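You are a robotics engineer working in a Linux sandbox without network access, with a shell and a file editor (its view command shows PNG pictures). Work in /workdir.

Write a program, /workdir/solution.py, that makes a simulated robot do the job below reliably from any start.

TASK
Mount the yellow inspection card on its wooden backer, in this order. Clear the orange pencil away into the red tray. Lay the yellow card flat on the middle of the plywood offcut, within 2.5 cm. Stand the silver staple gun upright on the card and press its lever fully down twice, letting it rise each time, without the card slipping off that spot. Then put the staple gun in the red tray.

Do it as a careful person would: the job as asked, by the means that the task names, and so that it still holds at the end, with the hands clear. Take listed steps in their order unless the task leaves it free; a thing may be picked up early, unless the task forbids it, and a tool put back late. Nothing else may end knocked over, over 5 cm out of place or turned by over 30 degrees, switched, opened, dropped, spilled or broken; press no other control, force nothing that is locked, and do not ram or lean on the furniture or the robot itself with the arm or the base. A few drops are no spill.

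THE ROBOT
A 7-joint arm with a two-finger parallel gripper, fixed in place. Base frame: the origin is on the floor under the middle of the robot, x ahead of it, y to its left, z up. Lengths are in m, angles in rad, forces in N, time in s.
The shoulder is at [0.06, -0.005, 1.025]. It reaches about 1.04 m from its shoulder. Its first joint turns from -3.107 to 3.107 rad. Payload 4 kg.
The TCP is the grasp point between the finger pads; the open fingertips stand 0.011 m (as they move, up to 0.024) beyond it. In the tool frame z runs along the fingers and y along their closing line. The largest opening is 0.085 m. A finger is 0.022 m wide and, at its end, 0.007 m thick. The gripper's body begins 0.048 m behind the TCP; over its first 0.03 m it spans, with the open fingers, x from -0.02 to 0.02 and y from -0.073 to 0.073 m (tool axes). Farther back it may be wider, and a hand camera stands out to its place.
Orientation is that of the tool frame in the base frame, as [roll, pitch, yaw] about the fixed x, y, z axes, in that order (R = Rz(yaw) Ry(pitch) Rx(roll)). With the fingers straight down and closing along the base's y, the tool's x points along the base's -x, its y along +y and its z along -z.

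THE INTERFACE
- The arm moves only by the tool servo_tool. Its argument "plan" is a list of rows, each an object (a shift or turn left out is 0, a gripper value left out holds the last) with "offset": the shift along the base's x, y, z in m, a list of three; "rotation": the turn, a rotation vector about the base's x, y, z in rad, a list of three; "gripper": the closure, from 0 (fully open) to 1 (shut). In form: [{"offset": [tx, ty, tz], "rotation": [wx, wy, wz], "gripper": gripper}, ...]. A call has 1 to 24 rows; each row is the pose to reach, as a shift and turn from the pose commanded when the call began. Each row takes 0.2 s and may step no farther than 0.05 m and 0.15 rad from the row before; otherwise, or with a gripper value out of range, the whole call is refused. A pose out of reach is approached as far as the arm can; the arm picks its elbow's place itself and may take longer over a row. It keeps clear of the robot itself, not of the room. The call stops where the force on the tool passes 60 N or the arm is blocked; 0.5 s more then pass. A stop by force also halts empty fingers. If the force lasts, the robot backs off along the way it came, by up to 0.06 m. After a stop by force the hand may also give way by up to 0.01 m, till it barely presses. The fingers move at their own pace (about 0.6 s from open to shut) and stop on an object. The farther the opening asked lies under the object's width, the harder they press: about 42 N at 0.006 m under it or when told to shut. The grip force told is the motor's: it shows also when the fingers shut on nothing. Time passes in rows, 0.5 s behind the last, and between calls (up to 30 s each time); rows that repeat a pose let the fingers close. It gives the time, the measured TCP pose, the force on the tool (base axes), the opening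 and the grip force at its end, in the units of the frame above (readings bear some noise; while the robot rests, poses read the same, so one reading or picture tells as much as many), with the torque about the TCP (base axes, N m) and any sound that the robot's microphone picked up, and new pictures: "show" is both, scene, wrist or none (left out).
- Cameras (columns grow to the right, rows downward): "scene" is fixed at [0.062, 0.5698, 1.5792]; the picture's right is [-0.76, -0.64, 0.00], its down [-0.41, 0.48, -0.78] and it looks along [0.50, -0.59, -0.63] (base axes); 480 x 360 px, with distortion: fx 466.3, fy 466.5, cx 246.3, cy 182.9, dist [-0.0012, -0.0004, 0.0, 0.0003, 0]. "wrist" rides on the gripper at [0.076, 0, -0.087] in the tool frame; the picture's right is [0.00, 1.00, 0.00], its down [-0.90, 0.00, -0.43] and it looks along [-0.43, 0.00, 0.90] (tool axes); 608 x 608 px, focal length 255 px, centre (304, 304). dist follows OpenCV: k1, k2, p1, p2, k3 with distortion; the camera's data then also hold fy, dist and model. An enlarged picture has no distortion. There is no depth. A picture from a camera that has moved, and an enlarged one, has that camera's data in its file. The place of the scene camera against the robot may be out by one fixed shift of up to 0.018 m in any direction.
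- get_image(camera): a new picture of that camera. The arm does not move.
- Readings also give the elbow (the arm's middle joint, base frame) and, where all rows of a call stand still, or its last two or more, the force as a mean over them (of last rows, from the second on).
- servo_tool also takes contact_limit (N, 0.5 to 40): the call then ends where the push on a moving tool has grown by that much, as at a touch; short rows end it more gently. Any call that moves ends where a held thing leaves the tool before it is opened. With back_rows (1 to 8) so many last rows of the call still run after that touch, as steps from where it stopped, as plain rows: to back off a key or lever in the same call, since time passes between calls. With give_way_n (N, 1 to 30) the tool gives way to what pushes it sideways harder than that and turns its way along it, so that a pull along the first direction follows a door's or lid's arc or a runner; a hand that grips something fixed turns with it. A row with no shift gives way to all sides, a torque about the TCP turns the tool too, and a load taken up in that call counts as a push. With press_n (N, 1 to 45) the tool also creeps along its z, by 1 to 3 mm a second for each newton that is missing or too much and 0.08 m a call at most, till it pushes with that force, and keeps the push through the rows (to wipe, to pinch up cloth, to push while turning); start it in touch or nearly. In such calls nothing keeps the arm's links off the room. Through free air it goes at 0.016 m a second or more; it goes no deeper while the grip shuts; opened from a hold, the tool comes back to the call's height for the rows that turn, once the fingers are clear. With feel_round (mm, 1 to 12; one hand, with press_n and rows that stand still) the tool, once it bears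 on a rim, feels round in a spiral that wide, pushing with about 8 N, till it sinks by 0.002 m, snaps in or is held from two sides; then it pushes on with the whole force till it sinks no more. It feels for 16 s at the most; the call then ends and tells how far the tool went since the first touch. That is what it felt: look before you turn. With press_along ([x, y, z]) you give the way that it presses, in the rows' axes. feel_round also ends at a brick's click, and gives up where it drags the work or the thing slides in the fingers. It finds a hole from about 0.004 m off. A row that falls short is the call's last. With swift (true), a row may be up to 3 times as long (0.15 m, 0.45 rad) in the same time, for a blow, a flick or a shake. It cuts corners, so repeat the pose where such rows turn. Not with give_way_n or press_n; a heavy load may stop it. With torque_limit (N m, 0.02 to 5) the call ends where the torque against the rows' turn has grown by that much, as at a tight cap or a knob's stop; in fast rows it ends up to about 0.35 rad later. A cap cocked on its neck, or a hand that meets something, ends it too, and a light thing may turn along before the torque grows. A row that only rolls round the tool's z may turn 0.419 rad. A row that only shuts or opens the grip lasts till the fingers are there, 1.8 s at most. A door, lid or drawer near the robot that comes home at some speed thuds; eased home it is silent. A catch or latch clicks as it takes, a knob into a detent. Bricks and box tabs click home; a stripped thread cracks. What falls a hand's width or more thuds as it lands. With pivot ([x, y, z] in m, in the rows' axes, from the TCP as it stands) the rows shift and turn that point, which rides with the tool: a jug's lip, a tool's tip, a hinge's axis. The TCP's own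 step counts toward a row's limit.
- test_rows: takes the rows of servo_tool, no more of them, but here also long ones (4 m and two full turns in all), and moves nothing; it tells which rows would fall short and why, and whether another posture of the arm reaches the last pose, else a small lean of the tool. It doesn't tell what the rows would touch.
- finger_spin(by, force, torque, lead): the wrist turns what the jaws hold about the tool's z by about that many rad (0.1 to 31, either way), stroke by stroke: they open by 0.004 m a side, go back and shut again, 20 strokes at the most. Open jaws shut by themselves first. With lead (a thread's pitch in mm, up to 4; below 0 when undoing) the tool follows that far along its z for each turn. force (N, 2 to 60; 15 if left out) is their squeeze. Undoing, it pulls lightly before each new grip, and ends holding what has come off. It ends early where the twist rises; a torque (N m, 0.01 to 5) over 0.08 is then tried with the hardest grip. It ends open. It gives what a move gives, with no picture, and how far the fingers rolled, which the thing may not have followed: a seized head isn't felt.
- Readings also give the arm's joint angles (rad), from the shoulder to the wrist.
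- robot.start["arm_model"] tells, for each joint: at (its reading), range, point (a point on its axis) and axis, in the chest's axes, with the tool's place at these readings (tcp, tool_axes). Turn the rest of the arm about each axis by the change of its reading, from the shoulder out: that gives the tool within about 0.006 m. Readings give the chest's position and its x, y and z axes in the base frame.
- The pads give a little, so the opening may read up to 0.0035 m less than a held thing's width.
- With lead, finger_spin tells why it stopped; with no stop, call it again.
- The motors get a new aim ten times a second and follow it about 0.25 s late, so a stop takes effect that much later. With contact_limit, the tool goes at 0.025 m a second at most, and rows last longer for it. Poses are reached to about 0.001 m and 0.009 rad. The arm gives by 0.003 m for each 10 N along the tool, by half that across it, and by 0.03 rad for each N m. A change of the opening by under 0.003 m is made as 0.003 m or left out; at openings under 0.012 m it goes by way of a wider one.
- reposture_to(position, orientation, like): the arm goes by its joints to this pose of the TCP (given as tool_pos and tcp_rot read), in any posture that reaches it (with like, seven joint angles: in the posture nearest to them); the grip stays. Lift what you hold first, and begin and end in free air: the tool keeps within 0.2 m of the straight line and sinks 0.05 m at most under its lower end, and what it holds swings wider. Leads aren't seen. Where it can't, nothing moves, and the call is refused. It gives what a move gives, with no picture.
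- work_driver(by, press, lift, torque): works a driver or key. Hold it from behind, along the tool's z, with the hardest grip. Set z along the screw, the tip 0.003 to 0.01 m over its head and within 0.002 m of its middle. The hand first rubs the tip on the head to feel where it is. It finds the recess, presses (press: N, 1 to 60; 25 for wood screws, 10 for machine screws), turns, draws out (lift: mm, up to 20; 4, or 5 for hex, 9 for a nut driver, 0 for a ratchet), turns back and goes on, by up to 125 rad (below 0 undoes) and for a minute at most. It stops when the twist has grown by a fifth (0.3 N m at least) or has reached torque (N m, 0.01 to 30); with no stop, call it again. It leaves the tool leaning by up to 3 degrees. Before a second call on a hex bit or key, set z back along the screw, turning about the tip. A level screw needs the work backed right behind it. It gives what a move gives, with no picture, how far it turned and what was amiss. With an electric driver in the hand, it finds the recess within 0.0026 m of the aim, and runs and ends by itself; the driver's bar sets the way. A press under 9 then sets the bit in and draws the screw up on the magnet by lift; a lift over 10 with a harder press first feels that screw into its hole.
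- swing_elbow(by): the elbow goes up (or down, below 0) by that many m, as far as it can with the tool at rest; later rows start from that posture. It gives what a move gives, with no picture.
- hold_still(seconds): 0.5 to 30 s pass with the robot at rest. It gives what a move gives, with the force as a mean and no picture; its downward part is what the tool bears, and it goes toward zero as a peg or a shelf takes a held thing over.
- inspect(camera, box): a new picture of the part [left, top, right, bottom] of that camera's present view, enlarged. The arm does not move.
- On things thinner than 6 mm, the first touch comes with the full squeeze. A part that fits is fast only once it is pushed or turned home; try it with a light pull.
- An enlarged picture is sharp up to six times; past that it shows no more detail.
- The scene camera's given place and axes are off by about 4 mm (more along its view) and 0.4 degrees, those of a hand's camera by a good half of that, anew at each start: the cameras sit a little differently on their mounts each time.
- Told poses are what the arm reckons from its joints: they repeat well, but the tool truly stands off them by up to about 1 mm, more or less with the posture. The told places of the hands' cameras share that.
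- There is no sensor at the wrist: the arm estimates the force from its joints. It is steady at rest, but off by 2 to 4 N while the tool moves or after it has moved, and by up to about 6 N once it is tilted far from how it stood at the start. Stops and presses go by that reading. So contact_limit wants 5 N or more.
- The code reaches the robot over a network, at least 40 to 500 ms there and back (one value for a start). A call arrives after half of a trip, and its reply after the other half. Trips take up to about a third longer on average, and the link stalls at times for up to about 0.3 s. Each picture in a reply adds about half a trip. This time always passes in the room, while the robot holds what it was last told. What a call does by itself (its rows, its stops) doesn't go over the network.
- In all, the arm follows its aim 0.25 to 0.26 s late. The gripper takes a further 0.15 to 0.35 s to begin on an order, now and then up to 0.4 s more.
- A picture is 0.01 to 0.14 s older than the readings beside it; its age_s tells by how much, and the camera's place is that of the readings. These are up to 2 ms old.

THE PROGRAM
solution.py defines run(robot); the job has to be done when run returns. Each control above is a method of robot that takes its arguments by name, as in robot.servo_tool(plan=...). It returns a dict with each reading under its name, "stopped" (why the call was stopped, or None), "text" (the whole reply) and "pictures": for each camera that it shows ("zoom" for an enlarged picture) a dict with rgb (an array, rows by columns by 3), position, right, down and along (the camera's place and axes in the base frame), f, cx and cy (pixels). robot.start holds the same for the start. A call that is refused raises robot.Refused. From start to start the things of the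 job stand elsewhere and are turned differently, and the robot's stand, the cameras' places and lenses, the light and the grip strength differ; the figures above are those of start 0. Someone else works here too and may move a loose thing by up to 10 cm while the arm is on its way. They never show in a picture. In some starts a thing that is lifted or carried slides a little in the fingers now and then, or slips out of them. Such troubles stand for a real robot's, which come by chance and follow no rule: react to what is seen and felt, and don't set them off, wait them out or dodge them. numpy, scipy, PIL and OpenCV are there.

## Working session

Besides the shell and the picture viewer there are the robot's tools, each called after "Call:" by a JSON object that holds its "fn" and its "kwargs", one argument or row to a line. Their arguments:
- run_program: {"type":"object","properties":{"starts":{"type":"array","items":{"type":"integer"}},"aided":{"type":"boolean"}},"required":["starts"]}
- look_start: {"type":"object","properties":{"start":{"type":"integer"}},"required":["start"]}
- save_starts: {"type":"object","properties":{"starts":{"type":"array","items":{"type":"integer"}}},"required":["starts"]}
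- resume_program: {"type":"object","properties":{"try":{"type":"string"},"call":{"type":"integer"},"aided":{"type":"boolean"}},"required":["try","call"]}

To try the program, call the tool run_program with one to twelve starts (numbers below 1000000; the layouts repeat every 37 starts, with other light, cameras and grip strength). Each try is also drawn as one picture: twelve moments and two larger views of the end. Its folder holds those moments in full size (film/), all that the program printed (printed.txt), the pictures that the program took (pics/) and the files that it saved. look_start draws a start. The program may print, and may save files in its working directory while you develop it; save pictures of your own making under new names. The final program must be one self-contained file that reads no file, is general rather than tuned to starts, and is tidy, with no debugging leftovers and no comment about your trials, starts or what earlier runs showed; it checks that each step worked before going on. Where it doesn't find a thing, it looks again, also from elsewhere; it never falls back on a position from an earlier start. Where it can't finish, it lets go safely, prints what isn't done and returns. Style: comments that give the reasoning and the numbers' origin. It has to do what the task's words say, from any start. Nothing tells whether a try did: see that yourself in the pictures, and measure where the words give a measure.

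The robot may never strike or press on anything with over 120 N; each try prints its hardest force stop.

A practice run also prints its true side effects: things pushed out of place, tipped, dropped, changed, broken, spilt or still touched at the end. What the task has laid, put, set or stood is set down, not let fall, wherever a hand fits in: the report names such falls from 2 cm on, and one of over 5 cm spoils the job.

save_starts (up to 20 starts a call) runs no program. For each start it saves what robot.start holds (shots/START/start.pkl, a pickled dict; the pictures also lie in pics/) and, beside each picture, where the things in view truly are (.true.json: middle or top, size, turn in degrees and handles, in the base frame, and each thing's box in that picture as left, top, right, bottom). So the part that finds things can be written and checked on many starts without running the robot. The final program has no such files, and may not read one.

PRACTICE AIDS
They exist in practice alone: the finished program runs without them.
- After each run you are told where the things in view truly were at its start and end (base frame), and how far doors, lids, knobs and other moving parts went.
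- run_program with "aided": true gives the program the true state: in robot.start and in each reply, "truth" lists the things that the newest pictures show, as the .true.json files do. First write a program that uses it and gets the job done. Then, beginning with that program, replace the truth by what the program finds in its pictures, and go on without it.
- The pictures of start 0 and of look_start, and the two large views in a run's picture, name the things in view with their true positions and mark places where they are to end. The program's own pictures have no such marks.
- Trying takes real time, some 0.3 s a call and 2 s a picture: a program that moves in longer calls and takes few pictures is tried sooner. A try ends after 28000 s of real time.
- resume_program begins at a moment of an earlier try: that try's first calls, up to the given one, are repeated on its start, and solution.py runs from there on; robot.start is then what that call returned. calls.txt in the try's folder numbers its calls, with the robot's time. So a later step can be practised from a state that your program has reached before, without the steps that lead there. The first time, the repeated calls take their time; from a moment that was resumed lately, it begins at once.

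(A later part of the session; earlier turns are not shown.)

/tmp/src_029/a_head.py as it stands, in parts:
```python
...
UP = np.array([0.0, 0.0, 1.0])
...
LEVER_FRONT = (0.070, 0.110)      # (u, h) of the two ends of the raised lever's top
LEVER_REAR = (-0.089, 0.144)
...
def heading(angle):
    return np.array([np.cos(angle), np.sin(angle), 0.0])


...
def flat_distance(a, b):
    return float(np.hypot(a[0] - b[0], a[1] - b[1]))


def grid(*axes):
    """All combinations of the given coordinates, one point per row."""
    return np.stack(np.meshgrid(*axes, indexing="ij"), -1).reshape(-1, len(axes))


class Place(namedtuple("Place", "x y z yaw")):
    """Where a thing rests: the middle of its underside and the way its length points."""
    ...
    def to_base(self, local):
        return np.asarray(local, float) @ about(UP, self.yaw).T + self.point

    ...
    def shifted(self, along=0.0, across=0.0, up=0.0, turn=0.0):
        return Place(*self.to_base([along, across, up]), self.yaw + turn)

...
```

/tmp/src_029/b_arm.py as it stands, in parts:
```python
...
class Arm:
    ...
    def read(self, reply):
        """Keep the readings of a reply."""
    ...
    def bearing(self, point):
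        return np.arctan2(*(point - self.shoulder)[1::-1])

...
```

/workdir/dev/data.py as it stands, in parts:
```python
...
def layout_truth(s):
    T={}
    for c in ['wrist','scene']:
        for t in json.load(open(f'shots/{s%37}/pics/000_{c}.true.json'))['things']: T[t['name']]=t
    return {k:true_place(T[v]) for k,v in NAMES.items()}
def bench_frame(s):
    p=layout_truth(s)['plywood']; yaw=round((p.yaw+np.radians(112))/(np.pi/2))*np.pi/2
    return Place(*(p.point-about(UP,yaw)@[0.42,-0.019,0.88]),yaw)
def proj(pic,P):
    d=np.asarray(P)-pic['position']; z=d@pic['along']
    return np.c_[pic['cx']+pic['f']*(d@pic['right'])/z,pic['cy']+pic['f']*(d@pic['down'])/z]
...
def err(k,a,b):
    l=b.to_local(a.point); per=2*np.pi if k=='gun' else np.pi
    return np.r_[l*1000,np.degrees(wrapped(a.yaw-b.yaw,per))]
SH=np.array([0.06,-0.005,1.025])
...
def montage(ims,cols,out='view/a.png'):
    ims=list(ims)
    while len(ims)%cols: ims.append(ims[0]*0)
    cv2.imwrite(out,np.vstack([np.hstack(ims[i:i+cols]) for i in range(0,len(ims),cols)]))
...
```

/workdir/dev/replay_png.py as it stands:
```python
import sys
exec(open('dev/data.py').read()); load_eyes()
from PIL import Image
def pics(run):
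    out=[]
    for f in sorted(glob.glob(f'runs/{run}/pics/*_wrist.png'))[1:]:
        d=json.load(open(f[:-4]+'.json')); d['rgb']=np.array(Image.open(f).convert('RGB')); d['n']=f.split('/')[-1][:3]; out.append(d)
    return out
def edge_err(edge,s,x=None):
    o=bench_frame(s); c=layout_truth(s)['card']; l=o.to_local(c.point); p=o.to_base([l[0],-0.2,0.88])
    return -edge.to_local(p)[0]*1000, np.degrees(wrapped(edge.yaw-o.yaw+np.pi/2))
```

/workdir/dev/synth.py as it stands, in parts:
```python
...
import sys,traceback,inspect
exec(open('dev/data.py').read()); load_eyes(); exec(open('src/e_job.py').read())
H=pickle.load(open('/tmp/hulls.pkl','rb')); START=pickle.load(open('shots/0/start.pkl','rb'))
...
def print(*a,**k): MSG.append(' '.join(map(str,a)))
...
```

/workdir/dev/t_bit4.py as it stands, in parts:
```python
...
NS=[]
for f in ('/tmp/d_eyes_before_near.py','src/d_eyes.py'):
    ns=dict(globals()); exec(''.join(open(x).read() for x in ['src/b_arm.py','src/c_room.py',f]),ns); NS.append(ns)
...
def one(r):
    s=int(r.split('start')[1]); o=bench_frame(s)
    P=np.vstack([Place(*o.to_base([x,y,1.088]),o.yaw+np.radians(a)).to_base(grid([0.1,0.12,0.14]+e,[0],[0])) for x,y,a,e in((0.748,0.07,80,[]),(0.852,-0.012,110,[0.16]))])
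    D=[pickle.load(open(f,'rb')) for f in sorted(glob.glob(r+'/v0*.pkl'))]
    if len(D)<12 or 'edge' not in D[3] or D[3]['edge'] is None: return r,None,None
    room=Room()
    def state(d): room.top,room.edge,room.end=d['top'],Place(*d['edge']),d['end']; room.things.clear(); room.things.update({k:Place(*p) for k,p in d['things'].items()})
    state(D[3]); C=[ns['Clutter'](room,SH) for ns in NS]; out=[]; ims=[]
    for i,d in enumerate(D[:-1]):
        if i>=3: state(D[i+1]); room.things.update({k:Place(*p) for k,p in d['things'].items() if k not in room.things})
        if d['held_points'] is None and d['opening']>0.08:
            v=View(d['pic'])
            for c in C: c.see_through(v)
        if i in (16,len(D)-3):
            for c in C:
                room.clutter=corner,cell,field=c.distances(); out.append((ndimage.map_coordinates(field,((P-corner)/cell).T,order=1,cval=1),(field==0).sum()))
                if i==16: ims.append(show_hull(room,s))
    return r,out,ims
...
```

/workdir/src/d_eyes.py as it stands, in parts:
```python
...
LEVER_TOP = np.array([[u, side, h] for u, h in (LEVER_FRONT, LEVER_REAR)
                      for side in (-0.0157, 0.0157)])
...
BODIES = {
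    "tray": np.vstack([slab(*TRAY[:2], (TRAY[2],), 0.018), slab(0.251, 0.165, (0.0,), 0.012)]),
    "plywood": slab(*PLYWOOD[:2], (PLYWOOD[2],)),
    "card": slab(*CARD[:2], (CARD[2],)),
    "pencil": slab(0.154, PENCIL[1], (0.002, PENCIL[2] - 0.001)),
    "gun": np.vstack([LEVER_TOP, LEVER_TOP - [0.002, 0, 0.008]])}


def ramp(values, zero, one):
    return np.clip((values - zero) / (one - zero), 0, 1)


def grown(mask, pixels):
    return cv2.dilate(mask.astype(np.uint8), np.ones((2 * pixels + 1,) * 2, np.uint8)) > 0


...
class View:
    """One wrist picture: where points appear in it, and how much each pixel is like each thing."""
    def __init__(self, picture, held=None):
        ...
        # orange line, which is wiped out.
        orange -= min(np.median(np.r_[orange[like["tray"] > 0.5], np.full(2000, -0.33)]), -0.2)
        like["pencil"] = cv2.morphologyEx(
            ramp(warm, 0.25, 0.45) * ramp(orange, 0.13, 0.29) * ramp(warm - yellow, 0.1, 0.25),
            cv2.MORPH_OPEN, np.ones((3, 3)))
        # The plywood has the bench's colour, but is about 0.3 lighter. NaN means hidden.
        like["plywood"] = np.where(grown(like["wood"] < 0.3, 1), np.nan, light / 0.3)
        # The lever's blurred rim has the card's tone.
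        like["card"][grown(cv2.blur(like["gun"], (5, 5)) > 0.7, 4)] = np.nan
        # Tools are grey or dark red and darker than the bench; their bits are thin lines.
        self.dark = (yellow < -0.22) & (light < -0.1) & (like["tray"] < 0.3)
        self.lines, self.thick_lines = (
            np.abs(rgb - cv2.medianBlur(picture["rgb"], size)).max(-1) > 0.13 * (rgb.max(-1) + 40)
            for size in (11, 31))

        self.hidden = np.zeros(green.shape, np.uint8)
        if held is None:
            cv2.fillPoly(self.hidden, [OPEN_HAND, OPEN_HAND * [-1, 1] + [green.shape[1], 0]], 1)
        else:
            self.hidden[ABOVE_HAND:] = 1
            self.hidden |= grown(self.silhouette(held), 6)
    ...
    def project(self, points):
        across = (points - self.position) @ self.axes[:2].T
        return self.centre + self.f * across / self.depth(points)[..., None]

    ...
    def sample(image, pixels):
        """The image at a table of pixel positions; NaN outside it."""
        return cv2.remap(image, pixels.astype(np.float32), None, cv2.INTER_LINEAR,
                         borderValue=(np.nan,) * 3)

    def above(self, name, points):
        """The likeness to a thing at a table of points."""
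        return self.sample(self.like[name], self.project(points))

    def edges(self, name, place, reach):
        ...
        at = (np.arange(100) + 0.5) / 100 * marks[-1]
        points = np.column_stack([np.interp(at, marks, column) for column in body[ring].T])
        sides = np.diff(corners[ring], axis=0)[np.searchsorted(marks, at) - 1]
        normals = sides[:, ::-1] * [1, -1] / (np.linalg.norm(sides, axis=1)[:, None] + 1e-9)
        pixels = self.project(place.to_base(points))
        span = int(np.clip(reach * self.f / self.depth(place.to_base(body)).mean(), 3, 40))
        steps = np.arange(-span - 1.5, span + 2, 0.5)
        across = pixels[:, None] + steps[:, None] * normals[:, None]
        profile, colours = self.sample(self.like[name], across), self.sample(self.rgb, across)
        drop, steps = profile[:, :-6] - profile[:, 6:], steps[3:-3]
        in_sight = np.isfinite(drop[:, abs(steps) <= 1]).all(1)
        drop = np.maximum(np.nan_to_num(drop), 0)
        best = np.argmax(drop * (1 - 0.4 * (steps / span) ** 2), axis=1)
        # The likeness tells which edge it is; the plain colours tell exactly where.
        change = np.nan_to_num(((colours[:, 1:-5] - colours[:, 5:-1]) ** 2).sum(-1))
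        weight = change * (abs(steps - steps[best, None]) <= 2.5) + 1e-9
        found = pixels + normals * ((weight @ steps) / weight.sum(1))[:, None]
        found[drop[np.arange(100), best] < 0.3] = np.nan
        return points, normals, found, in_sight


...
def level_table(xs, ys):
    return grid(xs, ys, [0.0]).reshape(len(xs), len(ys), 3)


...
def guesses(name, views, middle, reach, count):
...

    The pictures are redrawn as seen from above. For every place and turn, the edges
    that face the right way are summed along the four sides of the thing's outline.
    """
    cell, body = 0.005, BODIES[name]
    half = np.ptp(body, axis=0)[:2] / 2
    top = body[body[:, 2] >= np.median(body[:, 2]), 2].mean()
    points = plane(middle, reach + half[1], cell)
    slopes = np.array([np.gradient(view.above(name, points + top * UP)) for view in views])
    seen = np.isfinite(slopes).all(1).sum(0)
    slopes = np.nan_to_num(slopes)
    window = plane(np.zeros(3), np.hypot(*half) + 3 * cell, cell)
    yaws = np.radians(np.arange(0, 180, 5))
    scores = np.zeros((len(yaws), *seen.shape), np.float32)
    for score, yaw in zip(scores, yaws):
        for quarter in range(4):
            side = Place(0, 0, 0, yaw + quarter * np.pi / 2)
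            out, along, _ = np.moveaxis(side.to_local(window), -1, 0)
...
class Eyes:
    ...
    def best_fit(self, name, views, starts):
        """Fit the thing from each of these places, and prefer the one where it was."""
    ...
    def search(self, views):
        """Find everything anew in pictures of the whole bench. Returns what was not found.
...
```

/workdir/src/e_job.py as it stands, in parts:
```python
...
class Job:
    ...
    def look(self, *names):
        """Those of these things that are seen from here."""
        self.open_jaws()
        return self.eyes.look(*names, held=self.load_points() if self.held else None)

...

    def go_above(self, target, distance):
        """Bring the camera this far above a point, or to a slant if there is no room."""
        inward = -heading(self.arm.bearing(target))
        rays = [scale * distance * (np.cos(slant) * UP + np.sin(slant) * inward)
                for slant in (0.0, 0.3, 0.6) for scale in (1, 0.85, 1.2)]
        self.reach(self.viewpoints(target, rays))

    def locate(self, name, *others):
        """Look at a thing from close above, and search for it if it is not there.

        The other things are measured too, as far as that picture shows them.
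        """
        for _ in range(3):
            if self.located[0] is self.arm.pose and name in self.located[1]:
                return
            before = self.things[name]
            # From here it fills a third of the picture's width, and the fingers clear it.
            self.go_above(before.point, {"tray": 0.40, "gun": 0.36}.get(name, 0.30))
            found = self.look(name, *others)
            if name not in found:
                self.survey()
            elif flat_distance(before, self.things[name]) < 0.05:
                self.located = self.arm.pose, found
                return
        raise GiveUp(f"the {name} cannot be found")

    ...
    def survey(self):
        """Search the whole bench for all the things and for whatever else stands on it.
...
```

```bash
cd /workdir && cat > dev/t_glare.py <<'EOF'
exec(open('dev/replay_png.py').read())
np.set_printoptions(precision=0,suppress=True,linewidth=200)
P={p['n']:p for p in pics('046_start9256')}
card=Place(0.79,-0.233,0.88,0)
for n in ('137','140','142','151','153'):
    v=View(P[n]); print(n)
    for y in (0.07,0.055,0.045,0.0,-0.04,-0.075):
        pts=card.to_base(level_table(np.array([-0.08,-0.06,0,0.06,0.08]),np.array([y])))+0.003*UP
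        print('  ',y,*[c for c in v.sample(v.rgb,v.project(pts))[:,0]], np.round(v.above('card',pts)[:,0]*10))
# how bright is the far end of the bench in the first pictures of every run
rows=[]
for r in sorted(glob.glob('runs/0*_start*')):
    fs=sorted(glob.glob(r+'/pics/*_wrist.png'))[1:4]
    if len(fs)<3 or r<'runs/007': continue
    s=int(r.split('start')[1].split('_')[0]); o=bench_frame(s); best=[]
    for f in fs:
        d=json.load(open(f[:-4]+'.json'))
        if 'position' not in d: continue
        rgb=np.array(Image.open(f).convert('RGB'))
        px=proj({k:np.array(x) for k,x in d.items()},o.to_base([[0.7,-0.19,0.88],[0.8,-0.19,0.88],[0.9,-0.19,0.88]]))
        if (px>3).all() and (px<604).all(): best.append([rgb[int(y)-1:int(y)+2,int(x)-1:int(x)+2,1].mean() for x,y in px])
    if best: rows.append((s,*np.mean(best,0)))
rows=np.array(sorted(set(rows),key=lambda r:-r[3])); print(len(rows)); print(rows[:30]); print(np.percentile(rows[:,1:],[10,50,75,90,97],axis=0))
EOF
python3 dev/t_glare.py
```

```text
137
   0.07 [136.  99.  66.] [144. 107.  74.] [192. 154. 117.] [208. 174. 137.] [227. 195. 160.] [0. 0. 0. 0. 0.]
   0.055 [155. 116.  83.] [165. 129.  94.] [195. 158. 121.] [212. 178. 139.] [230. 203. 166.] [0. 0. 0. 0. 0.]
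   0.045 [155. 118.  83.] [227. 206. 131.] [235. 223. 153.] [237. 236. 191.] [233. 207. 171.] [ 0. 10. 10.  8.  0.]
   0.0 [176. 139. 101.] [238. 228. 157.] [234. 233. 187.] [234. 233. 218.] [233. 223. 191.] [ 0. 10.  8.  0.  0.]
   -0.04 [154. 126.  98.] [235. 233. 181.] [234. 233. 210.] [234. 233. 230.] [146. 108.  86.] [ 0. 10.  0.  0.  0.]
   -0.075 [147. 122.  95.] [131. 103.  82.] [154. 129.  99.] [150. 123.  96.] [148. 122.  95.] [0. 0. 0. 0. 0.]
140
   0.07 [156. 113.  81.] [174. 135.  97.] [224. 183. 146.] [240. 204. 165.] [255. 228. 191.] [0. 0. 0. 0. 0.]
   0.055 [175. 137.  99.] [192. 153. 116.] [225. 188. 153.] [249. 215. 175.] [254. 234. 198.] [0. 0. 0. 0. 0.]
   0.045 [177. 140. 102.] [243. 221. 148.] [255. 250. 185.] [255. 254. 228.] [255. 239. 202.] [ 0. 10. 10.  0.  0.]
   0.0 [191. 153. 113.] [255. 254. 183.] [253. 253. 219.] [255. 255. 253.] [254. 254. 227.] [ 0. 10.  1.  0.  0.]
   -0.04 [197. 163. 127.] [255. 254. 208.] [253. 253. 238.] [255. 254. 254.] [186. 154. 115.] [ 0. 10.  0.  0.  0.]
   -0.075 [176. 141. 112.] [170. 131. 104.] [178. 142. 111.] [187. 153. 116.] [182. 151. 114.] [0. 0. 0. 0. 0.]
142
   0.07 [144. 104.  70.] [157. 116.  82.] [194. 155. 115.] [214. 174. 132.] [232. 192. 152.] [0. 0. 0. 0. 0.]
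   0.055 [164. 124.  88.] [168. 132.  95.] [198. 161. 123.] [218. 179. 136.] [239. 204. 161.] [0. 0. 0. 0. 0.]
   0.045 [163. 126.  91.] [222. 196. 130.] [239. 224. 166.] [253. 245. 202.] [243. 208. 168.] [ 0. 10.  9.  6.  0.]
   0.0 [176. 138.  99.] [245. 233. 160.] [246. 245. 192.] [247. 246. 225.] [245. 232. 195.] [ 0. 10. 10.  0.  0.]
   -0.04 [150. 121.  95.] [246. 244. 186.] [248. 246. 220.] [246. 246. 242.] [163. 138. 103.] [ 0. 10.  0.  0.  0.]
   -0.075 [163. 135. 107.] [159. 133. 103.] [171. 145. 115.] [160. 134. 103.] [160. 133. 103.] [0. 0. 0. 0. 0.]
151
   0.07 [143. 103.  68.] [157. 117.  79.] [201. 161. 121.] [219. 178. 139.] [237. 204. 164.] [0. 0. 0. 0. 0.]
   0.055 [160. 120.  83.] [177. 139. 101.] [206. 167. 130.] [226. 189. 147.] [244. 211. 170.] [0. 0. 0. 0. 0.]
   0.045 [168. 129.  92.] [234. 213. 138.] [245. 229. 160.] [252. 246. 198.] [243. 213. 172.] [ 0. 10. 10. 10.  0.]
   0.0 [177. 139. 102.] [248. 235. 161.] [249. 248. 196.] [249. 247. 225.] [247. 231. 195.] [ 0. 10. 10.  0.  0.]
   -0.04 [154. 125.  95.] [247. 245. 184.] [248. 247. 219.] [247. 246. 239.] [160. 126.  99.] [ 0. 10.  0.  0.  0.]
   -0.075 [152. 120.  95.] [153. 118.  96.] [154. 123.  96.] [149. 120.  91.] [159. 128. 102.] [0. 0. 0. 0. 0.]
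153
   0.07 [134.  96.  65.] [141. 103.  70.] [179. 143. 103.] [195. 156. 117.] [208. 170. 133.] [0. 0. 0. 0. 0.]
   0.055 [148. 111.  77.] [152. 118.  87.] [183. 148. 109.] [200. 165. 123.] [222. 184. 142.] [0. 0. 0. 0. 0.]
   0.045 [156. 119.  85.] [213. 192. 128.] [236. 216. 146.] [252. 240. 176.] [229. 191. 148.] [ 0. 10. 10. 10.  0.]
   0.0 [172. 135.  96.] [240. 222. 142.] [252. 241. 167.] [254. 252. 197.] [247. 218. 174.] [ 0. 10. 10. 10.  0.]
   -0.04 [138. 113.  90.] [252. 242. 165.] [254. 252. 192.] [254. 252. 218.] [178. 148. 122.] [ 0. 10. 10.  2.  0.]
   -0.075 [150. 123. 102.] [155. 128. 106.] [165. 131. 110.] [185. 156. 130.] [186. 158. 132.] [0. 0. 0. 0. 0.]
240
[[ 379.  168.  182.  254.]
 [9256.  175.  220.  252.]
 [5006.  222.  225.  239.]
 [ 233.  222.  240.  234.]
 [ 305.  141.  142.  226.]
 [  66.  174.  249.  220.]
 [ 319.  226.  243.  218.]
 [9259.  155.  158.  218.]
 [7039.  141.  147.  208.]
 [   9.  143.  143.  208.]
 [ 296.  152.  166.  208.]
 [ 264.  224.  170.  200.]
 [   9.  136.  136.  198.]
 [ 203.  229.  247.  195.]
 [ 459.  252.  186.  191.]
 [5008.  137.  156.  184.]
 [ 303.  162.  230.  183.]
 [ 217.  242.  180.  181.]
 [5956.  230.  172.  181.]
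 [ 117.  166.  169.  179.]
 [5004.  121.  121.  178.]
 [8158.  188.  212.  178.]
 [ 215.  219.  223.  176.]
 [7033.  219.  165.  176.]
 [ 111.  171.  170.  174.]
 [ 308.  161.  227.  174.]
 [7138.  175.  205.  173.]
 [ 111.  171.  170.  173.]
 [5028.  231.  165.  173.]
 [8145.  232.  172.  172.]]
[[ 99. 102. 108.]
 [146. 139. 137.]
 [180. 167. 154.]
 [205. 197. 174.]
 [225. 225. 216.]]
```

```bash
cd /workdir && cat > dev/t_glare2.py <<'EOF'
exec(open('dev/replay_png.py').read())
np.set_printoptions(precision=0,suppress=True,linewidth=200)
rows={}
def probe(s,ds):
    T=layout_truth(s); out={}
    pts={'card':T['card'].to_base(grid([-0.05,0,0.05],[-0.03,0,0.015],[0.003])),
         'gun':T['gun'].to_base([[u,0,np.interp(u,*np.transpose([LEVER_REAR,LEVER_FRONT]))] for u in (-0.07,-0.04,0,0.03,0.05)]),
         'plywood':T['plywood'].to_base(grid([-0.1,0.1],[-0.02,0.02],[0.018])),
         'pencil':T['pencil'].to_base(grid([-0.06,-0.02,0.02],[0],[0.008]))}
    for k,p in pts.items():
        vals=[]
        for d in ds:
            px=proj({q:np.array(x) for q,x in d.items() if q in('position','right','down','along','f','cx','cy')},p)
            if (px>3).all() and (px[:,0]<604).all() and (px[:,1]<325).all(): vals+= [d['rgb'][int(y),int(x)] for x,y in px]
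        if vals:
            vals=np.array(vals,float); out[k]=vals[np.argsort(vals.sum(1))[int(len(vals)*0.8)]]
    return out
for r in sorted(glob.glob('runs/0*_start*')):
    fs=sorted(glob.glob(r+'/pics/*_wrist.png'))[1:4]
    if len(fs)<3 or r<'runs/007': continue
    s=int(r.split('start')[1].split('_')[0]); ds=[]
    for f in fs:
        d=json.load(open(f[:-4]+'.json'))
        if 'position' in d: d['rgb']=np.array(Image.open(f).convert('RGB')); ds.append(d)
    rows.setdefault(s,probe(s,ds))
print(len(rows))
for k in ('card','gun','plywood','pencil'):
    v=sorted([(s,o[k]) for s,o in rows.items() if k in o],key=lambda r:-r[1].sum()); print(k,len(v)); print(*[f'{s}{c}' for s,c in v[:14]],'median',v[len(v)//2])
EOF
python3 dev/t_glare2.py; ls shots | wc -l
```

```text
219
card 219
379[251. 251. 200.] 66[255. 254. 171.] 21[255. 250. 163.] 203[254. 240. 160.] 459[255. 253. 146.] 217[254. 255. 143.] 230[255. 243. 151.] 9256[253. 239. 157.] 103[254. 240. 146.] 111[254. 237. 149.] 303[255. 235. 149.] 8145[255. 234. 150.] 400[255. 231. 150.] 7138[255. 235. 146.] median (9282, array([234., 190., 104.]))
gun 201
303[244. 178. 100.] 308[246. 172.  89.] 459[245. 172.  89.] 217[253. 177.  74.] 103[238. 173.  90.] 300[255. 171.  73.] 330[223. 166.  99.] 7066[228. 161.  87.] 250[219. 166.  88.] 7138[225. 160.  88.] 7036[213. 161.  93.] 7041[214. 157.  94.] 111[209. 161.  94.] 66[231. 154.  75.] median (243, array([184., 126.,  56.]))
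plywood 1
200[186. 152. 104.] median (200, array([186., 152., 104.]))
pencil 57
206[255. 141.  84.] 7105[247. 135.  84.] 5016[238. 136.  90.] 320[237. 124.  75.] 111[232. 125.  73.] 317[233. 121.  74.] 5033[231. 121.  74.] 5941[236. 119.  67.] 465[224. 123.  71.] 212[223. 121.  73.] 112[218. 121.  76.] 297[217. 118.  74.] 319[217. 117.  73.] 241[228. 114.  61.] median (204, array([198., 101.,  62.]))
97
```

```bash
cd /workdir && cp -r src /tmp/src_045 && python3 - <<'EOF'
import re
p='src/d_eyes.py'; s=open(p).read()
def rep(a,b):
    global s
    assert s.count(a)==1,(s.count(a),a)
    s=s.replace(a,b)
rep('''    "gun": np.vstack([LEVER_TOP, LEVER_TOP - [0.002, 0, 0.008]])}
''','''    "gun": np.vstack([LEVER_TOP, LEVER_TOP - [0.002, 0, 0.008]])}

# The likenesses that fall off at each thing's border.
CUES = {name: [name] for name in BODIES} | {"card": ["card", "glare"]}
''')
rep('''        like["card"][grown(cv2.blur(like["gun"], (5, 5)) > 0.7, 4)] = np.nan
''','''        like["card"][grown(cv2.blur(like["gun"], (5, 5)) > 0.7, 4)] = np.nan
        # In strong light the card's red and green reach the camera's limit (230 to 255) and
        # its yellow fades to white. It then still has more blue than the bench round it.
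        like["glare"] = ramp(rgb[..., 1], 205, 225) * np.maximum(blue, 0)
''')
rep('''        profile, colours = self.sample(self.like[name], across), self.sample(self.rgb, across)
        drop, steps = profile[:, :-6] - profile[:, 6:], steps[3:-3]
''','''        profiles = np.array([self.sample(self.like[cue], across) for cue in CUES[name]])
        drop, steps = (profiles[..., :-6] - profiles[..., 6:]).max(0), steps[3:-3]
''')
rep('''        change = np.nan_to_num(((colours[:, 1:-5]''','''        colours = self.sample(self.rgb, across)
        change = np.nan_to_num(((colours[:, 1:-5]''')
rep('''    slopes = np.array([np.gradient(view.above(name, points + top * UP)) for view in views])
''','''    slopes = np.array([np.gradient(view.above(cue, points + top * UP))
                       for view in views for cue in CUES[name]])
''')
open(p,'w').write(s)
EOF
cat > dev/t_glare3.py <<'EOF'
exec(open('dev/replay_png.py').read())
np.set_printoptions(precision=1,suppress=True,linewidth=200)
NEW=dict(globals()); OLD={}
exec(''.join(open('/tmp/src_045/'+f).read() for f in ['a_head.py','b_arm.py','c_room.py','d_eyes.py']),OLD)
P={p['n']:p for p in pics('046_start9256')}
card=Place(0.79,-0.233,0.88,0); rng=np.random.default_rng(1)
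for n in [n for n in P if n>='137']:
    print(n,end=' ')
    for G in (OLD,NEW):
      for moved in (0,1):
        room=G['Room'](); room.top=0.88; e=G['Eyes'](None,room,SH); v=[G['View'](P[n])]
        known=G['Place'](*card.shifted(*(moved*0.09*heading(1+int(n))),turn=0.3*moved)); room.things['card']=known
        f=e.best_fit('card',v,[known,*G['guesses']('card',v,known.point,0.15,3)])
        print(f'| {f.share:.2f} {f.doubt*1000:4.1f}',err('card',Place(*f.place),card)[[0,1,3]],end=' ')
    print()
for ns in (('140','142','145'),):
  for G in (OLD,NEW):
    room=G['Room'](); e=G['Eyes'](None,room,SH); print(e.search([G['View'](P[n]) for n in ns]),room.top,room.things.get('card'))
EOF
python3 dev/t_glare3.py; cat dev/hooks_eyes.py | head -60; nproc
```

```text
137 | 0.52  1.2 [-1.8 -1.7 -0.1] | 0.52  1.2 [-1.8 -1.7 -0.1] | 0.95  1.0 [-1.8 -1.8 -0.2] | 0.95  1.0 [-1.8 -1.8 -0.2] 
140 | 0.48  3.5 [-1.6 -1.1 -0.5] | 0.49  3.5 [-1.6 -1.2 -0.6] | 0.91  3.1 [-2.  -1.4 -0.3] | 0.91  3.1 [-2.  -1.4 -0.3] 
142 | 0.56  3.4 [-1.2 -1.8  0.4] | 0.56  3.4 [-1.2 -1.8  0.4] | 0.89  3.2 [-1.4 -1.7  0.1] | 0.89  3.2 [-1.4 -1.7  0.1] 
145 | 0.87  4.8 [ 0.9 -2.3  0.4] | 0.87  4.8 [ 0.8 -2.2  0.4] | 0.89  4.7 [ 0.9 -2.3  0.4] | 0.89  4.7 [ 0.9 -2.3  0.4] 
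148 | 0.74  1.3 [-2.5 -3.  -0.3] | 0.74  1.3 [-2.5 -3.  -0.3] | 0.93  1.1 [-2.5 -3.  -0.3] | 0.93  1.1 [-2.5 -3.  -0.3] 
151 | 0.59  1.6 [-1.7 -2.6 -0.1] | 0.59  1.6 [-1.7 -2.6 -0.1] | 0.94  1.4 [-1.7 -2.6 -0.2] | 0.94  1.4 [-1.7 -2.6 -0.2] 
153 | 0.88  3.4 [ 0.1 -0.8 -0.3] | 0.88  3.4 [ 0.1 -0.8 -0.3] | 0.91  3.4 [ 0.1 -0.8 -0.3] | 0.91  3.4 [ 0.1 -0.8 -0.3] 
157 | 0.58  1.1 [-1.7 -1.5 -0.1] | 0.58  1.1 [-1.7 -1.5 -0.1] | 0.95  1.0 [-1.7 -1.6 -0.1] | 0.95  1.0 [-1.7 -1.6 -0.1] 
161 | 0.50  3.5 [-1.9 -1.1 -0.6] | 0.50  3.5 [-1.9 -1.1 -0.6] | 0.92  3.1 [-2.1 -1.2 -0.3] | 0.92  3.1 [-2.1 -1.2 -0.3] 
163 | 0.58  3.4 [-1.6 -1.2 -0. ] | 0.58  3.4 [-1.6 -1.2 -0. ] | 0.89  3.2 [-2.  -1.4 -0.4] | 0.89  3.2 [-2.  -1.4 -0.4] 
165 | 0.88  4.8 [ 0.1 -1.6  0.6] | 0.88  4.8 [ 0.1 -1.6  0.6] | 0.88  4.8 [ 0.1 -1.6  0.6] | 0.88  4.8 [ 0.1 -1.6  0.6] 
169 | 0.72  1.4 [-2.3 -3.4 -0.3] | 0.72  1.4 [-2.3 -3.4 -0.3] | 0.93  1.1 [-2.3 -3.5 -0.3] | 0.93  1.1 [-2.3 -3.5 -0.3] 
171 | 0.56  1.6 [-1.6 -2.7 -0.3] | 0.56  1.6 [-1.6 -2.7 -0.3] | 0.94  1.4 [-1.6 -2.7 -0.2] | 0.94  1.4 [-1.6 -2.7 -0.2] 
173 | 0.81  3.5 [ 0.1 -0.8  0.3] | 0.81  3.5 [ 0.1 -0.8  0.3] | 0.91  3.4 [ 0.1 -0.9  0.1] | 0.91  3.4 [ 0.1 -0.9  0.1] 
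178 | 0.52  1.2 [-1.6 -1.8 -0.1] | 0.52  1.2 [-1.6 -1.8 -0.1] | 0.95  1.0 [-1.6 -1.8 -0.1] | 0.95  1.0 [-1.6 -1.8 -0.1] 
181 | 0.53  3.4 [-1.5 -1.5 -0.5] | 0.52  3.4 [-1.5 -1.5 -0.5] | 0.93  3.1 [-1.7 -1.5 -0.2] | 0.93  3.1 [-1.7 -1.5 -0.2] 
183 | 0.56  3.3 [-1.4 -1.1 -0.3] | 0.56  3.3 [-1.4 -1.1 -0.3] | 0.90  3.1 [-1.8 -1.2 -0.4] | 0.90  3.1 [-1.8 -1.2 -0.4] 
186 | 0.88  4.7 [-0.1 -1.  -0.2] | 0.88  4.7 [-0.1 -1.  -0.2] | 0.88  4.7 [-0.1 -1.  -0.2] | 0.88  4.7 [-0.1 -1.  -0.2] 
189 | 0.70  1.4 [-2.  -3.1 -0.3] | 0.70  1.4 [-2.  -3.1 -0.3] | 0.92  1.1 [-2.  -3.2 -0.3] | 0.92  1.1 [-2.  -3.2 -0.3] 
191 | 0.57  1.6 [-1.6 -2.8 -0.2] | 0.57  1.6 [-1.6 -2.8 -0.2] | 0.94  1.4 [-1.6 -2.8 -0.2] | 0.94  1.4 [-1.6 -2.8 -0.2] 
194 | 0.85  3.5 [-0.5 -0.9 -0.2] | 0.85  3.5 [-0.5 -0.9 -0.2] | 0.92  3.4 [-0.4 -0.9 -0.2] | 0.91  3.4 [-0.4 -0.9 -0.2] 
[] 0.8818375208585606 Place(x=np.float64(0.7883067100413961), y=np.float64(-0.23397406358411152), z=np.float64(0.8818375208585606), yaw=np.float64(0.0029198249735286255))
[] 0.8817852971230483 Place(x=np.float64(0.7883603242299382), y=np.float64(-0.23436827282844028), z=np.float64(0.8817852971230483), yaw=np.float64(0.000246070681871255))


# ---- dev hooks (eyes)
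import pickle, time, sys
NAMES={'pencil':'carpenter pencil','card':'inspection placard','plywood':'plywood offcut','tray':'punch list tray','gun':'staple gun'}
def log(*a):
    with open('log.txt','a') as f: print(*[np.round(x,4) if isinstance(x,(float,np.ndarray)) else x for x in a],file=f)
def true_place(t):
    c=t.get('centre',t.get('top')); z=t['foot_top_z'][0] if 'foot_top_z' in t else c[2]-0.004
    return Place(c[0],c[1],z,np.radians(t['yaw']))
TRUTH={}; NOW=[]; SNAPS=[0]
def _snap(self,held=None):
    r=self.robot.get_image(camera='wrist'); SNAPS[0]+=1; NOW.clear()
    for t in r.get('truth') or ():
        for k,v in NAMES.items():
            if t['name']==v: TRUTH[k]=t; NOW.append(k)
    f=sys._getframe(1); chain=[]; tag=f.f_locals.get('names',())
    while f and f.f_code.co_name!='run': chain.append(f.f_code.co_name); f=f.f_back
    room=self.room
    pickle.dump(dict(pic=r['pictures']['wrist'],truth=dict(TRUTH),now=list(NOW),chain=chain,tag=tag,opening=JOB.arm.opening,pose=tuple(JOB.arm.pose),held=JOB.held and JOB.held[0],held_points=held,all=r.get('truth'),
                     things={k:tuple(p) for k,p in room.things.items()},top=room.top,edge=room.edge and tuple(room.edge),end=room.end),open(f'v{SNAPS[0]:03d}.pkl','wb'))
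    log('snap',SNAPS[0],'t',JOB.arm.clock,'/'.join([c for c in chain[::-1] if c not in('look','_l','_s','review','<lambda>')][-3:]),tag,'w',JOB.arm.opening)
    return View(r['pictures']['wrist'],held)
Eyes.snap=_snap
LAST={}
_bf=Eyes.best_fit
def _b(self,name,views,starts):
    LAST[name]=f=_bf(self,name,views,starts); return f
Eyes.best_fit=_b
def _report(self,old,names):
    for name,f in LAST.items():
        p=self.room.things.get(name); ok=p is not old.get(name)
        if not ok and name not in names: continue
        msg=f'   {name} {("ok" if name in names else "NOTICED") if ok else "MISS"} {np.round(f.place[:3],4)} {np.degrees(f.place.yaw):.0f} share {f.share:.2f} n {f.count:.0f} doubt {f.doubt*1000:.1f}'
        if ok and name in old: msg+=f' moved {flat_distance(old[name],p)*1000:.0f}'+(' !!' if not old[name].matches(p) else '')
        if name in NOW and p is not None:
            T=true_place(TRUTH[name]); T=T.shifted(-0.0122) if name=='pencil' else T
            msg+=f' err {np.round(T.to_local(p.point)*1000,1)} {np.degrees(wrapped(p.yaw-T.yaw,2*np.pi if name=="gun" else np.pi)):.1f} tilt {TRUTH[name].get("tilt")}'
        if name=='card' and ok: msg+=f' edge {self.room.inside_edge(p.point)*1000:.0f}'
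        log(msg)
_look=Eyes.look
def _l(self,*names,held=None):
    old=dict(self.room.things); LAST.clear(); r=_look(self,*names,held=held); _report(self,old,names); return r
Eyes.look=_l
_search=Eyes.search
def _s(self,views):
    old=dict(self.room.things); LAST.clear(); r=_search(self,views); _report(self,old,list(BODIES)); log('search missing',r); return r
Eyes.search=_s
_felt=Eyes.felt
def _fe(self,name,z): _felt(self,name,z); log('felt',name,'z',float(z[2]),'top',float(self.room.top))
Eyes.felt=_fe

_ee=exact_edge
def exact_edge(views,edge,reach):
    r=_ee(views,edge,reach); log('   edge',len(views),reach,'none' if r is None else f'shift {edge.to_local(r.point)[0]*1000:.0f} turn {np.degrees(r.yaw-edge.yaw):.1f} {np.round(r.point,4)}'); return r
2
```

```bash
cd /workdir && cat > dev/t_glare4.py <<'EOF'
exec(open('dev/replay_png.py').read())
np.set_printoptions(precision=1,suppress=True,linewidth=200)
NEW=dict(globals()); OLD={}
exec(''.join(open('/tmp/src_045/'+f).read() for f in ['a_head.py','b_arm.py','c_room.py','d_eyes.py']),OLD)
part=int(sys.argv[1]); rng=np.random.default_rng(1); S=[]; W=[]
def fit(G,v,d,known):
    room=G['Room'](); room.top=d['top']; room.things.update({k:G['Place'](*p) for k,p in d['things'].items()}); e=G['Eyes'](None,room,SH)
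    known=G['Place'](*known); room.things['card']=known
    return e.best_fit('card',[v],[known,*G['guesses']('card',[v],known.point,0.15,3)])
t0=time.time()
files=[f for r in sorted(glob.glob('runs/0[234]*_start*'),reverse=True)[part::2] for f in sorted(glob.glob(r+'/v0*.pkl'))]
for f in files:
    if time.time()-t0>520: break
    d=pickle.load(open(f,'rb'))
    if 'card' not in d.get('things',{}) or 'held_points' not in d: continue
    g=d['pic']['rgb'][:325]
    if ((g[...,1]>215)&(g[...,2]>175)).mean()<0.01: continue
    a,b=OLD['View'](d['pic'],d['held_points']),View(d['pic'],d['held_points']); known=Place(*d['things']['card'])
    fo,fn=fit(OLD,a,d,known),fit(NEW,b,d,known)
    ok=lambda x:x.share>0.6 and x.doubt<0.005
    dist=flat_distance(fo.place,fn.place)*1000
    if ok(fo): S.append((fo.share,fn.share,dist))
    if ok(fo)!=ok(fn) or ok(fo) and dist>1.5: print(f[5:],d['tag'],f'old {fo.share:.2f} {fo.doubt*1000:.1f} new {fn.share:.2f} {fn.doubt*1000:.1f} dist {dist:.1f} from known {flat_distance(known,fn.place)*1000:.0f}',flush=True)
    # a made-up known place in the brightest part of the picture
    ys,xs=np.nonzero(np.nan_to_num(b.like['glare'])>0.3)
    if len(ys):
        i=rng.integers(len(ys)); ray=np.r_[(np.array([xs[i],ys[i]])-b.centre)/b.f,1]@b.axes
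        if ray[2]<-0.2:
            p=b.position+ray*(d['top']-b.position[2])/ray[2]
            w=fit(NEW,b,d,Place(*p,rng.uniform(0,3)))
            if flat_distance(w.place,known)>0.11 and w.doubt<0.005:
                W.append(w.share)
                if w.share>0.55: print('   FALSE',f[5:],f'{w.share:.2f} n {w.count:.0f}',np.round(w.place,3).tolist(),flush=True)
S=np.array(S); print(len(S),'of',files.index(f),'share old/new',np.percentile(S[:,:2],[0,5,50],axis=0).T*100,'dist',np.percentile(S[:,2],[50,95,100]),'false',len(W),np.percentile(W,[50,95,100])*100)
EOF
(OMP_NUM_THREADS=1 python3 dev/t_glare4.py 0 > /tmp/g0.txt 2>&1 &  OMP_NUM_THREADS=1 python3 dev/t_glare4.py 1 > /tmp/g1.txt 2>&1; wait); cat /tmp/g0.txt /tmp/g1.txt | cut -c1-170 | tail -70
```

```text
   FALSE 043_start7066/v007.pkl 0.56 n 31 [0.386, 0.38, 0.879, 3.141]
   FALSE 036_start5954/v011.pkl 0.65 n 26 [0.38, 0.428, 0.88, 3.14]
   FALSE 035_start5949/v009.pkl 0.55 n 33 [0.727, -0.078, 0.879, 1.47]
   FALSE 034_start5921/v040.pkl 0.66 n 17 [1.034, 0.091, 0.881, 1.574]
   FALSE 033_start5031/v021.pkl 0.67 n 27 [0.241, 0.201, 0.88, 1.573]
   FALSE 027_start398/v010.pkl 0.62 n 23 [0.461, 0.519, 0.881, 3.139]
   FALSE 026_start323/v021.pkl 0.60 n 28 [0.273, 0.167, 0.882, -0.003]
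   FALSE 025_start308/v032.pkl 0.63 n 34 [0.516, 0.521, 0.881, 1.354]
   FALSE 024_start302/v010.pkl 0.60 n 24 [0.466, 0.375, 0.881, 0.321]
   FALSE 024_start302/v023.pkl 0.63 n 28 [0.238, 0.201, 0.881, 1.566]
   FALSE 024_start302/v031.pkl 0.59 n 33 [0.238, 0.218, 0.881, 1.566]
   FALSE 024_start300/v023.pkl 0.63 n 18 [0.231, 0.181, 0.881, 3.141]
427 of 1769 share old/new [[62.5 79.7 90.4]
 [62.5 79.8 90.3]] dist [0.  0.  0.4] false 116 [35.2 62.  67.3]
   FALSE 044_start7133/v021.pkl 0.68 n 24 [0.225, 0.142, 0.881, 0.005]
   FALSE 043_start7041/v027.pkl 0.62 n 23 [0.231, 0.142, 0.881, 3.146]
   FALSE 043_start7032/v021.pkl 0.59 n 34 [0.258, 0.24, 0.881, 1.568]
036_start5949/v012.pkl () old 0.00 45.0 new 0.74 4.3 dist 143.2 from known 143
   FALSE 036_start5949/v012.pkl 0.75 n 36 [0.702, -0.089, 0.881, 1.499]
   FALSE 034_start5949/v016.pkl 0.59 n 33 [0.699, -0.082, 0.88, 1.475]
   FALSE 034_start5028/v010.pkl 0.57 n 29 [0.46, 0.499, 0.881, 1.579]
   FALSE 034_start5028/v032.pkl 0.55 n 29 [0.531, 0.539, 0.881, 1.198]
   FALSE 029_start459/v009.pkl 0.60 n 59 [0.617, -0.052, 0.899, 1.089]
   FALSE 029_start459/v033.pkl 0.57 n 33 [0.2, 0.142, 0.881, -0.005]
   FALSE 029_start449/v029.pkl 0.55 n 28 [0.046, 0.342, 0.88, 1.132]
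027_start402/v019.pkl ('plywood',) old 0.65 30.4 new 0.62 3.5 dist 105.2 from known 104
   FALSE 027_start402/v037.pkl 0.59 n 33 [0.442, 0.589, 0.881, -0.008]
   FALSE 027_start400/v044.pkl 0.57 n 40 [0.688, -0.274, 0.88, 1.565]
   FALSE 026_start330/v007.pkl 0.60 n 34 [0.434, 0.595, 0.879, -0.003]
435 of 1074 share old/new [[60.1 78.7 90.7]
 [60.3 78.8 90.8]] dist [0.  0.  0.5] false 131 [35.7 58.8 74.7]
```

```bash
cd /workdir && python3 - <<'EOF'
p='src/d_eyes.py'; s=open(p).read()
def rep(a,b):
    global s
    assert s.count(a)==1,(s.count(a),a)
    s=s.replace(a,b)
rep('''        # its yellow fades to white. It then still has more blue than the bench round it.
        like["glare"] = ramp(rgb[..., 1], 205, 225) * np.maximum(blue, 0)
''','''        # its yellow fades to white. It then still has more blue than the bench round it.
        # Other things are white too, so a bright patch only counts with some yellow in it.
        bright = ramp(rgb[..., 1], 205, 225)
        patches = ndimage.label(bright)[0]
        yellowish = np.bincount(patches.ravel(), like["card"].ravel() > 0.9) > 50
        like["glare"] = bright * np.maximum(blue, 0) * yellowish[patches]
''')
open(p,'w').write(s)
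p='src/e_job.py'; s=open(p).read()
rep('''    def go_above(self, target, distance):
        """Bring the camera this far above a point, or to a slant if there is no room."""
        inward = -heading(self.arm.bearing(target))
        rays = [scale * distance * (np.cos(slant) * UP + np.sin(slant) * inward)
                for slant in (0.0, 0.3, 0.6) for scale in (1, 0.85, 1.2)]
''','''    def go_above(self, target, distance, misses=0):
        """Bring the camera this far above a point, or to a slant if there is no room.

        After each miss it comes at a slant from a new side, where the gloss is different.
        """
        side = -heading(self.arm.bearing(target) + 0.6 * np.pi * misses)
        rays = [scale * distance * (np.cos(slant) * UP + np.sin(slant) * side)
                for slant in ((0.45, 0.25, 0.0) if misses else (0.0, 0.3, 0.6))
                for scale in (1, 0.85, 1.2)]
''')
rep('''        for _ in range(3):
            if self.located[0] is self.arm.pose and name in self.located[1]:
                return
            before = self.things[name]
            # From here it fills a third of the picture's width, and the fingers clear it.
            self.go_above(before.point, {"tray": 0.40, "gun": 0.36}.get(name, 0.30))
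            found = self.look(name, *others)
            if name not in found:
                self.survey()
''','''        misses = 0
        for _ in range(6):
            if self.located[0] is self.arm.pose and name in self.located[1]:
                return
            before = self.things[name]
            # From here it fills a third of the picture's width, and the fingers clear it.
            self.go_above(before.point, {"tray": 0.40, "gun": 0.36}.get(name, 0.30), misses)
            found = self.look(name, *others)
            if name not in found:
                misses += 1
                if misses in (2, 4):
                    self.survey()
''')
open(p,'w').write(s)
EOF
python3 dev/t_glare3.py | cut -c1-150 | head -9; sed -i 's/>520/>480/' dev/t_glare4.py; sed -i "s/ys,xs=np.nonzero(np.nan_to_num(b.like\['glare'\])>0.3)/ys,xs=np.nonzero((b.rgb[...,1]>215)\&(b.rgb[...,2]>175)\&(b.hidden==0))/" dev/t_glare4.py
(OMP_NUM_THREADS=1 python3 dev/t_glare4.py 0 > /tmp/g0.txt 2>&1 &  OMP_NUM_THREADS=1 python3 dev/t_glare4.py 1 > /tmp/g1.txt 2>&1; wait); cat /tmp/g0.txt /tmp/g1.txt | cut -c1-170 | tail -70
```

```text
137 | 0.52  1.2 [-1.8 -1.7 -0.1] | 0.52  1.2 [-1.8 -1.7 -0.1] | 0.95  1.0 [-1.8 -1.8 -0.2] | 0.95  1.0 [-1.8 -1.8 -0.2] 
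140 | 0.48  3.5 [-1.6 -1.1 -0.5] | 0.49  3.5 [-1.6 -1.2 -0.6] | 0.91  3.1 [-2.  -1.4 -0.3] | 0.91  3.1 [-2.  -1.4 -0.3] 
142 | 0.56  3.4 [-1.2 -1.8  0.4] | 0.56  3.4 [-1.2 -1.8  0.4] | 0.89  3.2 [-1.4 -1.7  0.1] | 0.89  3.2 [-1.4 -1.7  0.1] 
145 | 0.87  4.8 [ 0.9 -2.3  0.4] | 0.87  4.8 [ 0.8 -2.2  0.4] | 0.89  4.7 [ 0.9 -2.3  0.4] | 0.89  4.7 [ 0.9 -2.3  0.4] 
148 | 0.74  1.3 [-2.5 -3.  -0.3] | 0.74  1.3 [-2.5 -3.  -0.3] | 0.93  1.1 [-2.5 -3.  -0.3] | 0.93  1.1 [-2.5 -3.  -0.3] 
151 | 0.59  1.6 [-1.7 -2.6 -0.1] | 0.59  1.6 [-1.7 -2.6 -0.1] | 0.94  1.4 [-1.7 -2.6 -0.2] | 0.94  1.4 [-1.7 -2.6 -0.2] 
153 | 0.88  3.4 [ 0.1 -0.8 -0.3] | 0.88  3.4 [ 0.1 -0.8 -0.3] | 0.91  3.4 [ 0.1 -0.8 -0.3] | 0.91  3.4 [ 0.1 -0.8 -0.3] 
157 | 0.58  1.1 [-1.7 -1.5 -0.1] | 0.58  1.1 [-1.7 -1.5 -0.1] | 0.95  1.0 [-1.7 -1.6 -0.1] | 0.95  1.0 [-1.7 -1.6 -0.1] 
161 | 0.50  3.5 [-1.9 -1.1 -0.6] | 0.50  3.5 [-1.9 -1.1 -0.6] | 0.92  3.1 [-2.1 -1.2 -0.3] | 0.92  3.1 [-2.1 -1.2 -0.3] 
   FALSE 034_start5941/v011.pkl 0.74 n 23 [1.054, 0.03, 0.882, 0.002]
   FALSE 027_start398/v045.pkl 0.64 n 36 [0.389, 0.567, 0.881, -0.002]
   FALSE 027_start398/v047.pkl 0.57 n 34 [0.389, 0.567, 0.881, 0.0]
   FALSE 026_start323/v010.pkl 0.64 n 15 [0.432, 0.458, 0.881, 1.572]
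436 of 1778 share old/new [[62.5 79.4 90.4]
 [62.5 79.4 90.4]] dist [0. 0. 0.] false 12 [48.7 68.6 73.9]
   FALSE 044_start7105/v042.pkl 0.69 n 11 [1.031, 0.092, 0.881, 1.574]
   FALSE 044_start7105/v043.pkl 0.62 n 10 [1.056, 0.071, 0.881, 0.001]
   FALSE 034_start5954/v010.pkl 0.65 n 16 [0.435, 0.516, 0.88, 1.563]
   FALSE 034_start5028/v010.pkl 0.68 n 17 [0.435, 0.571, 0.881, 1.57]
   FALSE 028_start379/v034.pkl 0.77 n 21 [0.324, 0.625, 0.881, 1.568]
   FALSE 027_start402/v007.pkl 0.61 n 32 [0.439, 0.583, 0.89, -0.007]
   FALSE 027_start402/v010.pkl 0.62 n 16 [0.434, 0.514, 0.881, 1.569]
430 of 1062 share old/new [[60.1 78.8 90.7]
 [60.3 78.9 90.9]] dist [0.  0.  0.5] false 20 [42.4 69.6 76.7]
```

Call:
{"fn": "save_starts", "kwargs": {
  "starts": [11109,11146,11183,11220,11257,11294,11331,11368,11405,11442,11479,11516,11553,11590,11627,11664,11701,11738,11775,11812]
}}

```text
shots/11109: start.pkl, pics/000_scene.true.json, pics/000_wrist.true.json
shots/11146: start.pkl, pics/000_scene.true.json, pics/000_wrist.true.json
shots/11183: start.pkl, pics/000_scene.true.json, pics/000_wrist.true.json
shots/11220: start.pkl, pics/000_scene.true.json, pics/000_wrist.true.json
shots/11257: start.pkl, pics/000_scene.true.json, pics/000_wrist.true.json
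shots/11294: start.pkl, pics/000_scene.true.json, pics/000_wrist.true.json
shots/11331: start.pkl, pics/000_scene.true.json, pics/000_wrist.true.json
shots/11368: start.pkl, pics/000_scene.true.json, pics/000_wrist.true.json
shots/11405: start.pkl, pics/000_scene.true.json, pics/000_wrist.true.json
shots/11442: start.pkl, pics/000_scene.true.json, pics/000_wrist.true.json
shots/11479: start.pkl, pics/000_scene.true.json, pics/000_wrist.true.json
shots/11516: start.pkl, pics/000_scene.true.json, pics/000_wrist.true.json
shots/11553: start.pkl, pics/000_scene.true.json, pics/000_wrist.true.json
shots/11590: start.pkl, pics/000_scene.true.json, pics/000_wrist.true.json
shots/11627: start.pkl, pics/000_scene.true.json, pics/000_wrist.true.json
shots/11664: start.pkl, pics/000_scene.true.json, pics/000_wrist.true.json
shots/11701: start.pkl, pics/000_scene.true.json, pics/000_wrist.true.json
shots/11738: start.pkl, pics/000_scene.true.json, pics/000_wrist.true.json
shots/11775: start.pkl, pics/000_scene.true.json, pics/000_wrist.true.json
shots/11812: start.pkl, pics/000_scene.true.json, pics/000_wrist.true.json
```

Call:
{"fn": "save_starts", "kwargs": {
  "starts": [11129,11166,11203,11240,11277,11314,11351,11388,11425,11462,11134,11171,11208,11245,11282,11319,11356,11393,11430,11467]
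}}

```text
shots/11129: start.pkl, pics/000_scene.true.json, pics/000_wrist.true.json
shots/11166: start.pkl, pics/000_scene.true.json, pics/000_wrist.true.json
shots/11203: start.pkl, pics/000_scene.true.json, pics/000_wrist.true.json
shots/11240: start.pkl, pics/000_scene.true.json, pics/000_wrist.true.json
shots/11277: start.pkl, pics/000_scene.true.json, pics/000_wrist.true.json
shots/11314: start.pkl, pics/000_scene.true.json, pics/000_wrist.true.json
shots/11351: start.pkl, pics/000_scene.true.json, pics/000_wrist.true.json
shots/11388: start.pkl, pics/000_scene.true.json, pics/000_wrist.true.json
shots/11425: start.pkl, pics/000_scene.true.json, pics/000_wrist.true.json
shots/11462: start.pkl, pics/000_scene.true.json, pics/000_wrist.true.json
shots/11134: start.pkl, pics/000_scene.true.json, pics/000_wrist.true.json
shots/11171: start.pkl, pics/000_scene.true.json, pics/000_wrist.true.json
shots/11208: start.pkl, pics/000_scene.true.json, pics/000_wrist.true.json
shots/11245: start.pkl, pics/000_scene.true.json, pics/000_wrist.true.json
shots/11282: start.pkl, pics/000_scene.true.json, pics/000_wrist.true.json
shots/11319: start.pkl, pics/000_scene.true.json, pics/000_wrist.true.json
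shots/11356: start.pkl, pics/000_scene.true.json, pics/000_wrist.true.json
shots/11393: start.pkl, pics/000_scene.true.json, pics/000_wrist.true.json
shots/11430: start.pkl, pics/000_scene.true.json, pics/000_wrist.true.json
shots/11467: start.pkl, pics/000_scene.true.json, pics/000_wrist.true.json
```

```bash
cd /workdir && cat > dev/t_glare5.py <<'EOF'
exec(open('dev/replay_png.py').read())
rows=[]
for f in glob.glob('shots/*/start.pkl'):
    s=int(f.split('/')[1]); pic=pickle.load(open(f,'rb'))['pictures']['scene']; c=layout_truth(s)['card']
    px=proj({k:np.array(v) for k,v in pic.items() if k in('position','right','down','along','f','cx','cy')},c.to_base(grid([-0.05,0,0.05],[-0.03,0,0.015],[0.003])))
    if not((px>3).all() and (px<[476,356]).all()): continue
    v=np.array([pic['rgb'][int(y),int(x)] for x,y in px],float); rows.append((v[:,2].mean(),s,v.mean(0).round(),px.mean(0),pic['rgb']))
rows.sort(key=lambda r:-r[0]); print(len(rows))
for r in rows[:12]: print(r[1],r[1]%37,r[2])
ims=[]
for r in rows[:12]:
    im=np.ascontiguousarray(r[4][...,::-1]); im=cv2.resize(im,(360,270),interpolation=cv2.INTER_AREA); cv2.putText(im,str(r[1]),(3,15),0,0.5,(0,255,0),1); ims.append(im)
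montage(ims,4,'/tmp/m.png')
EOF
python3 dev/t_glare5.py
```

```text
137
11183 9 [255. 249. 192.]
11220 9 [254. 236. 156.]
11282 34 [255. 229. 140.]
1008 9 [255. 226. 139.]
30 30 [239. 216. 138.]
24 24 [234. 207. 137.]
1044 8 [243. 216. 136.]
11664 9 [251. 224. 131.]
11294 9 [226. 201. 131.]
21 21 [220. 195. 125.]
11203 29 [255. 217. 123.]
1029 30 [221. 196. 122.]
```

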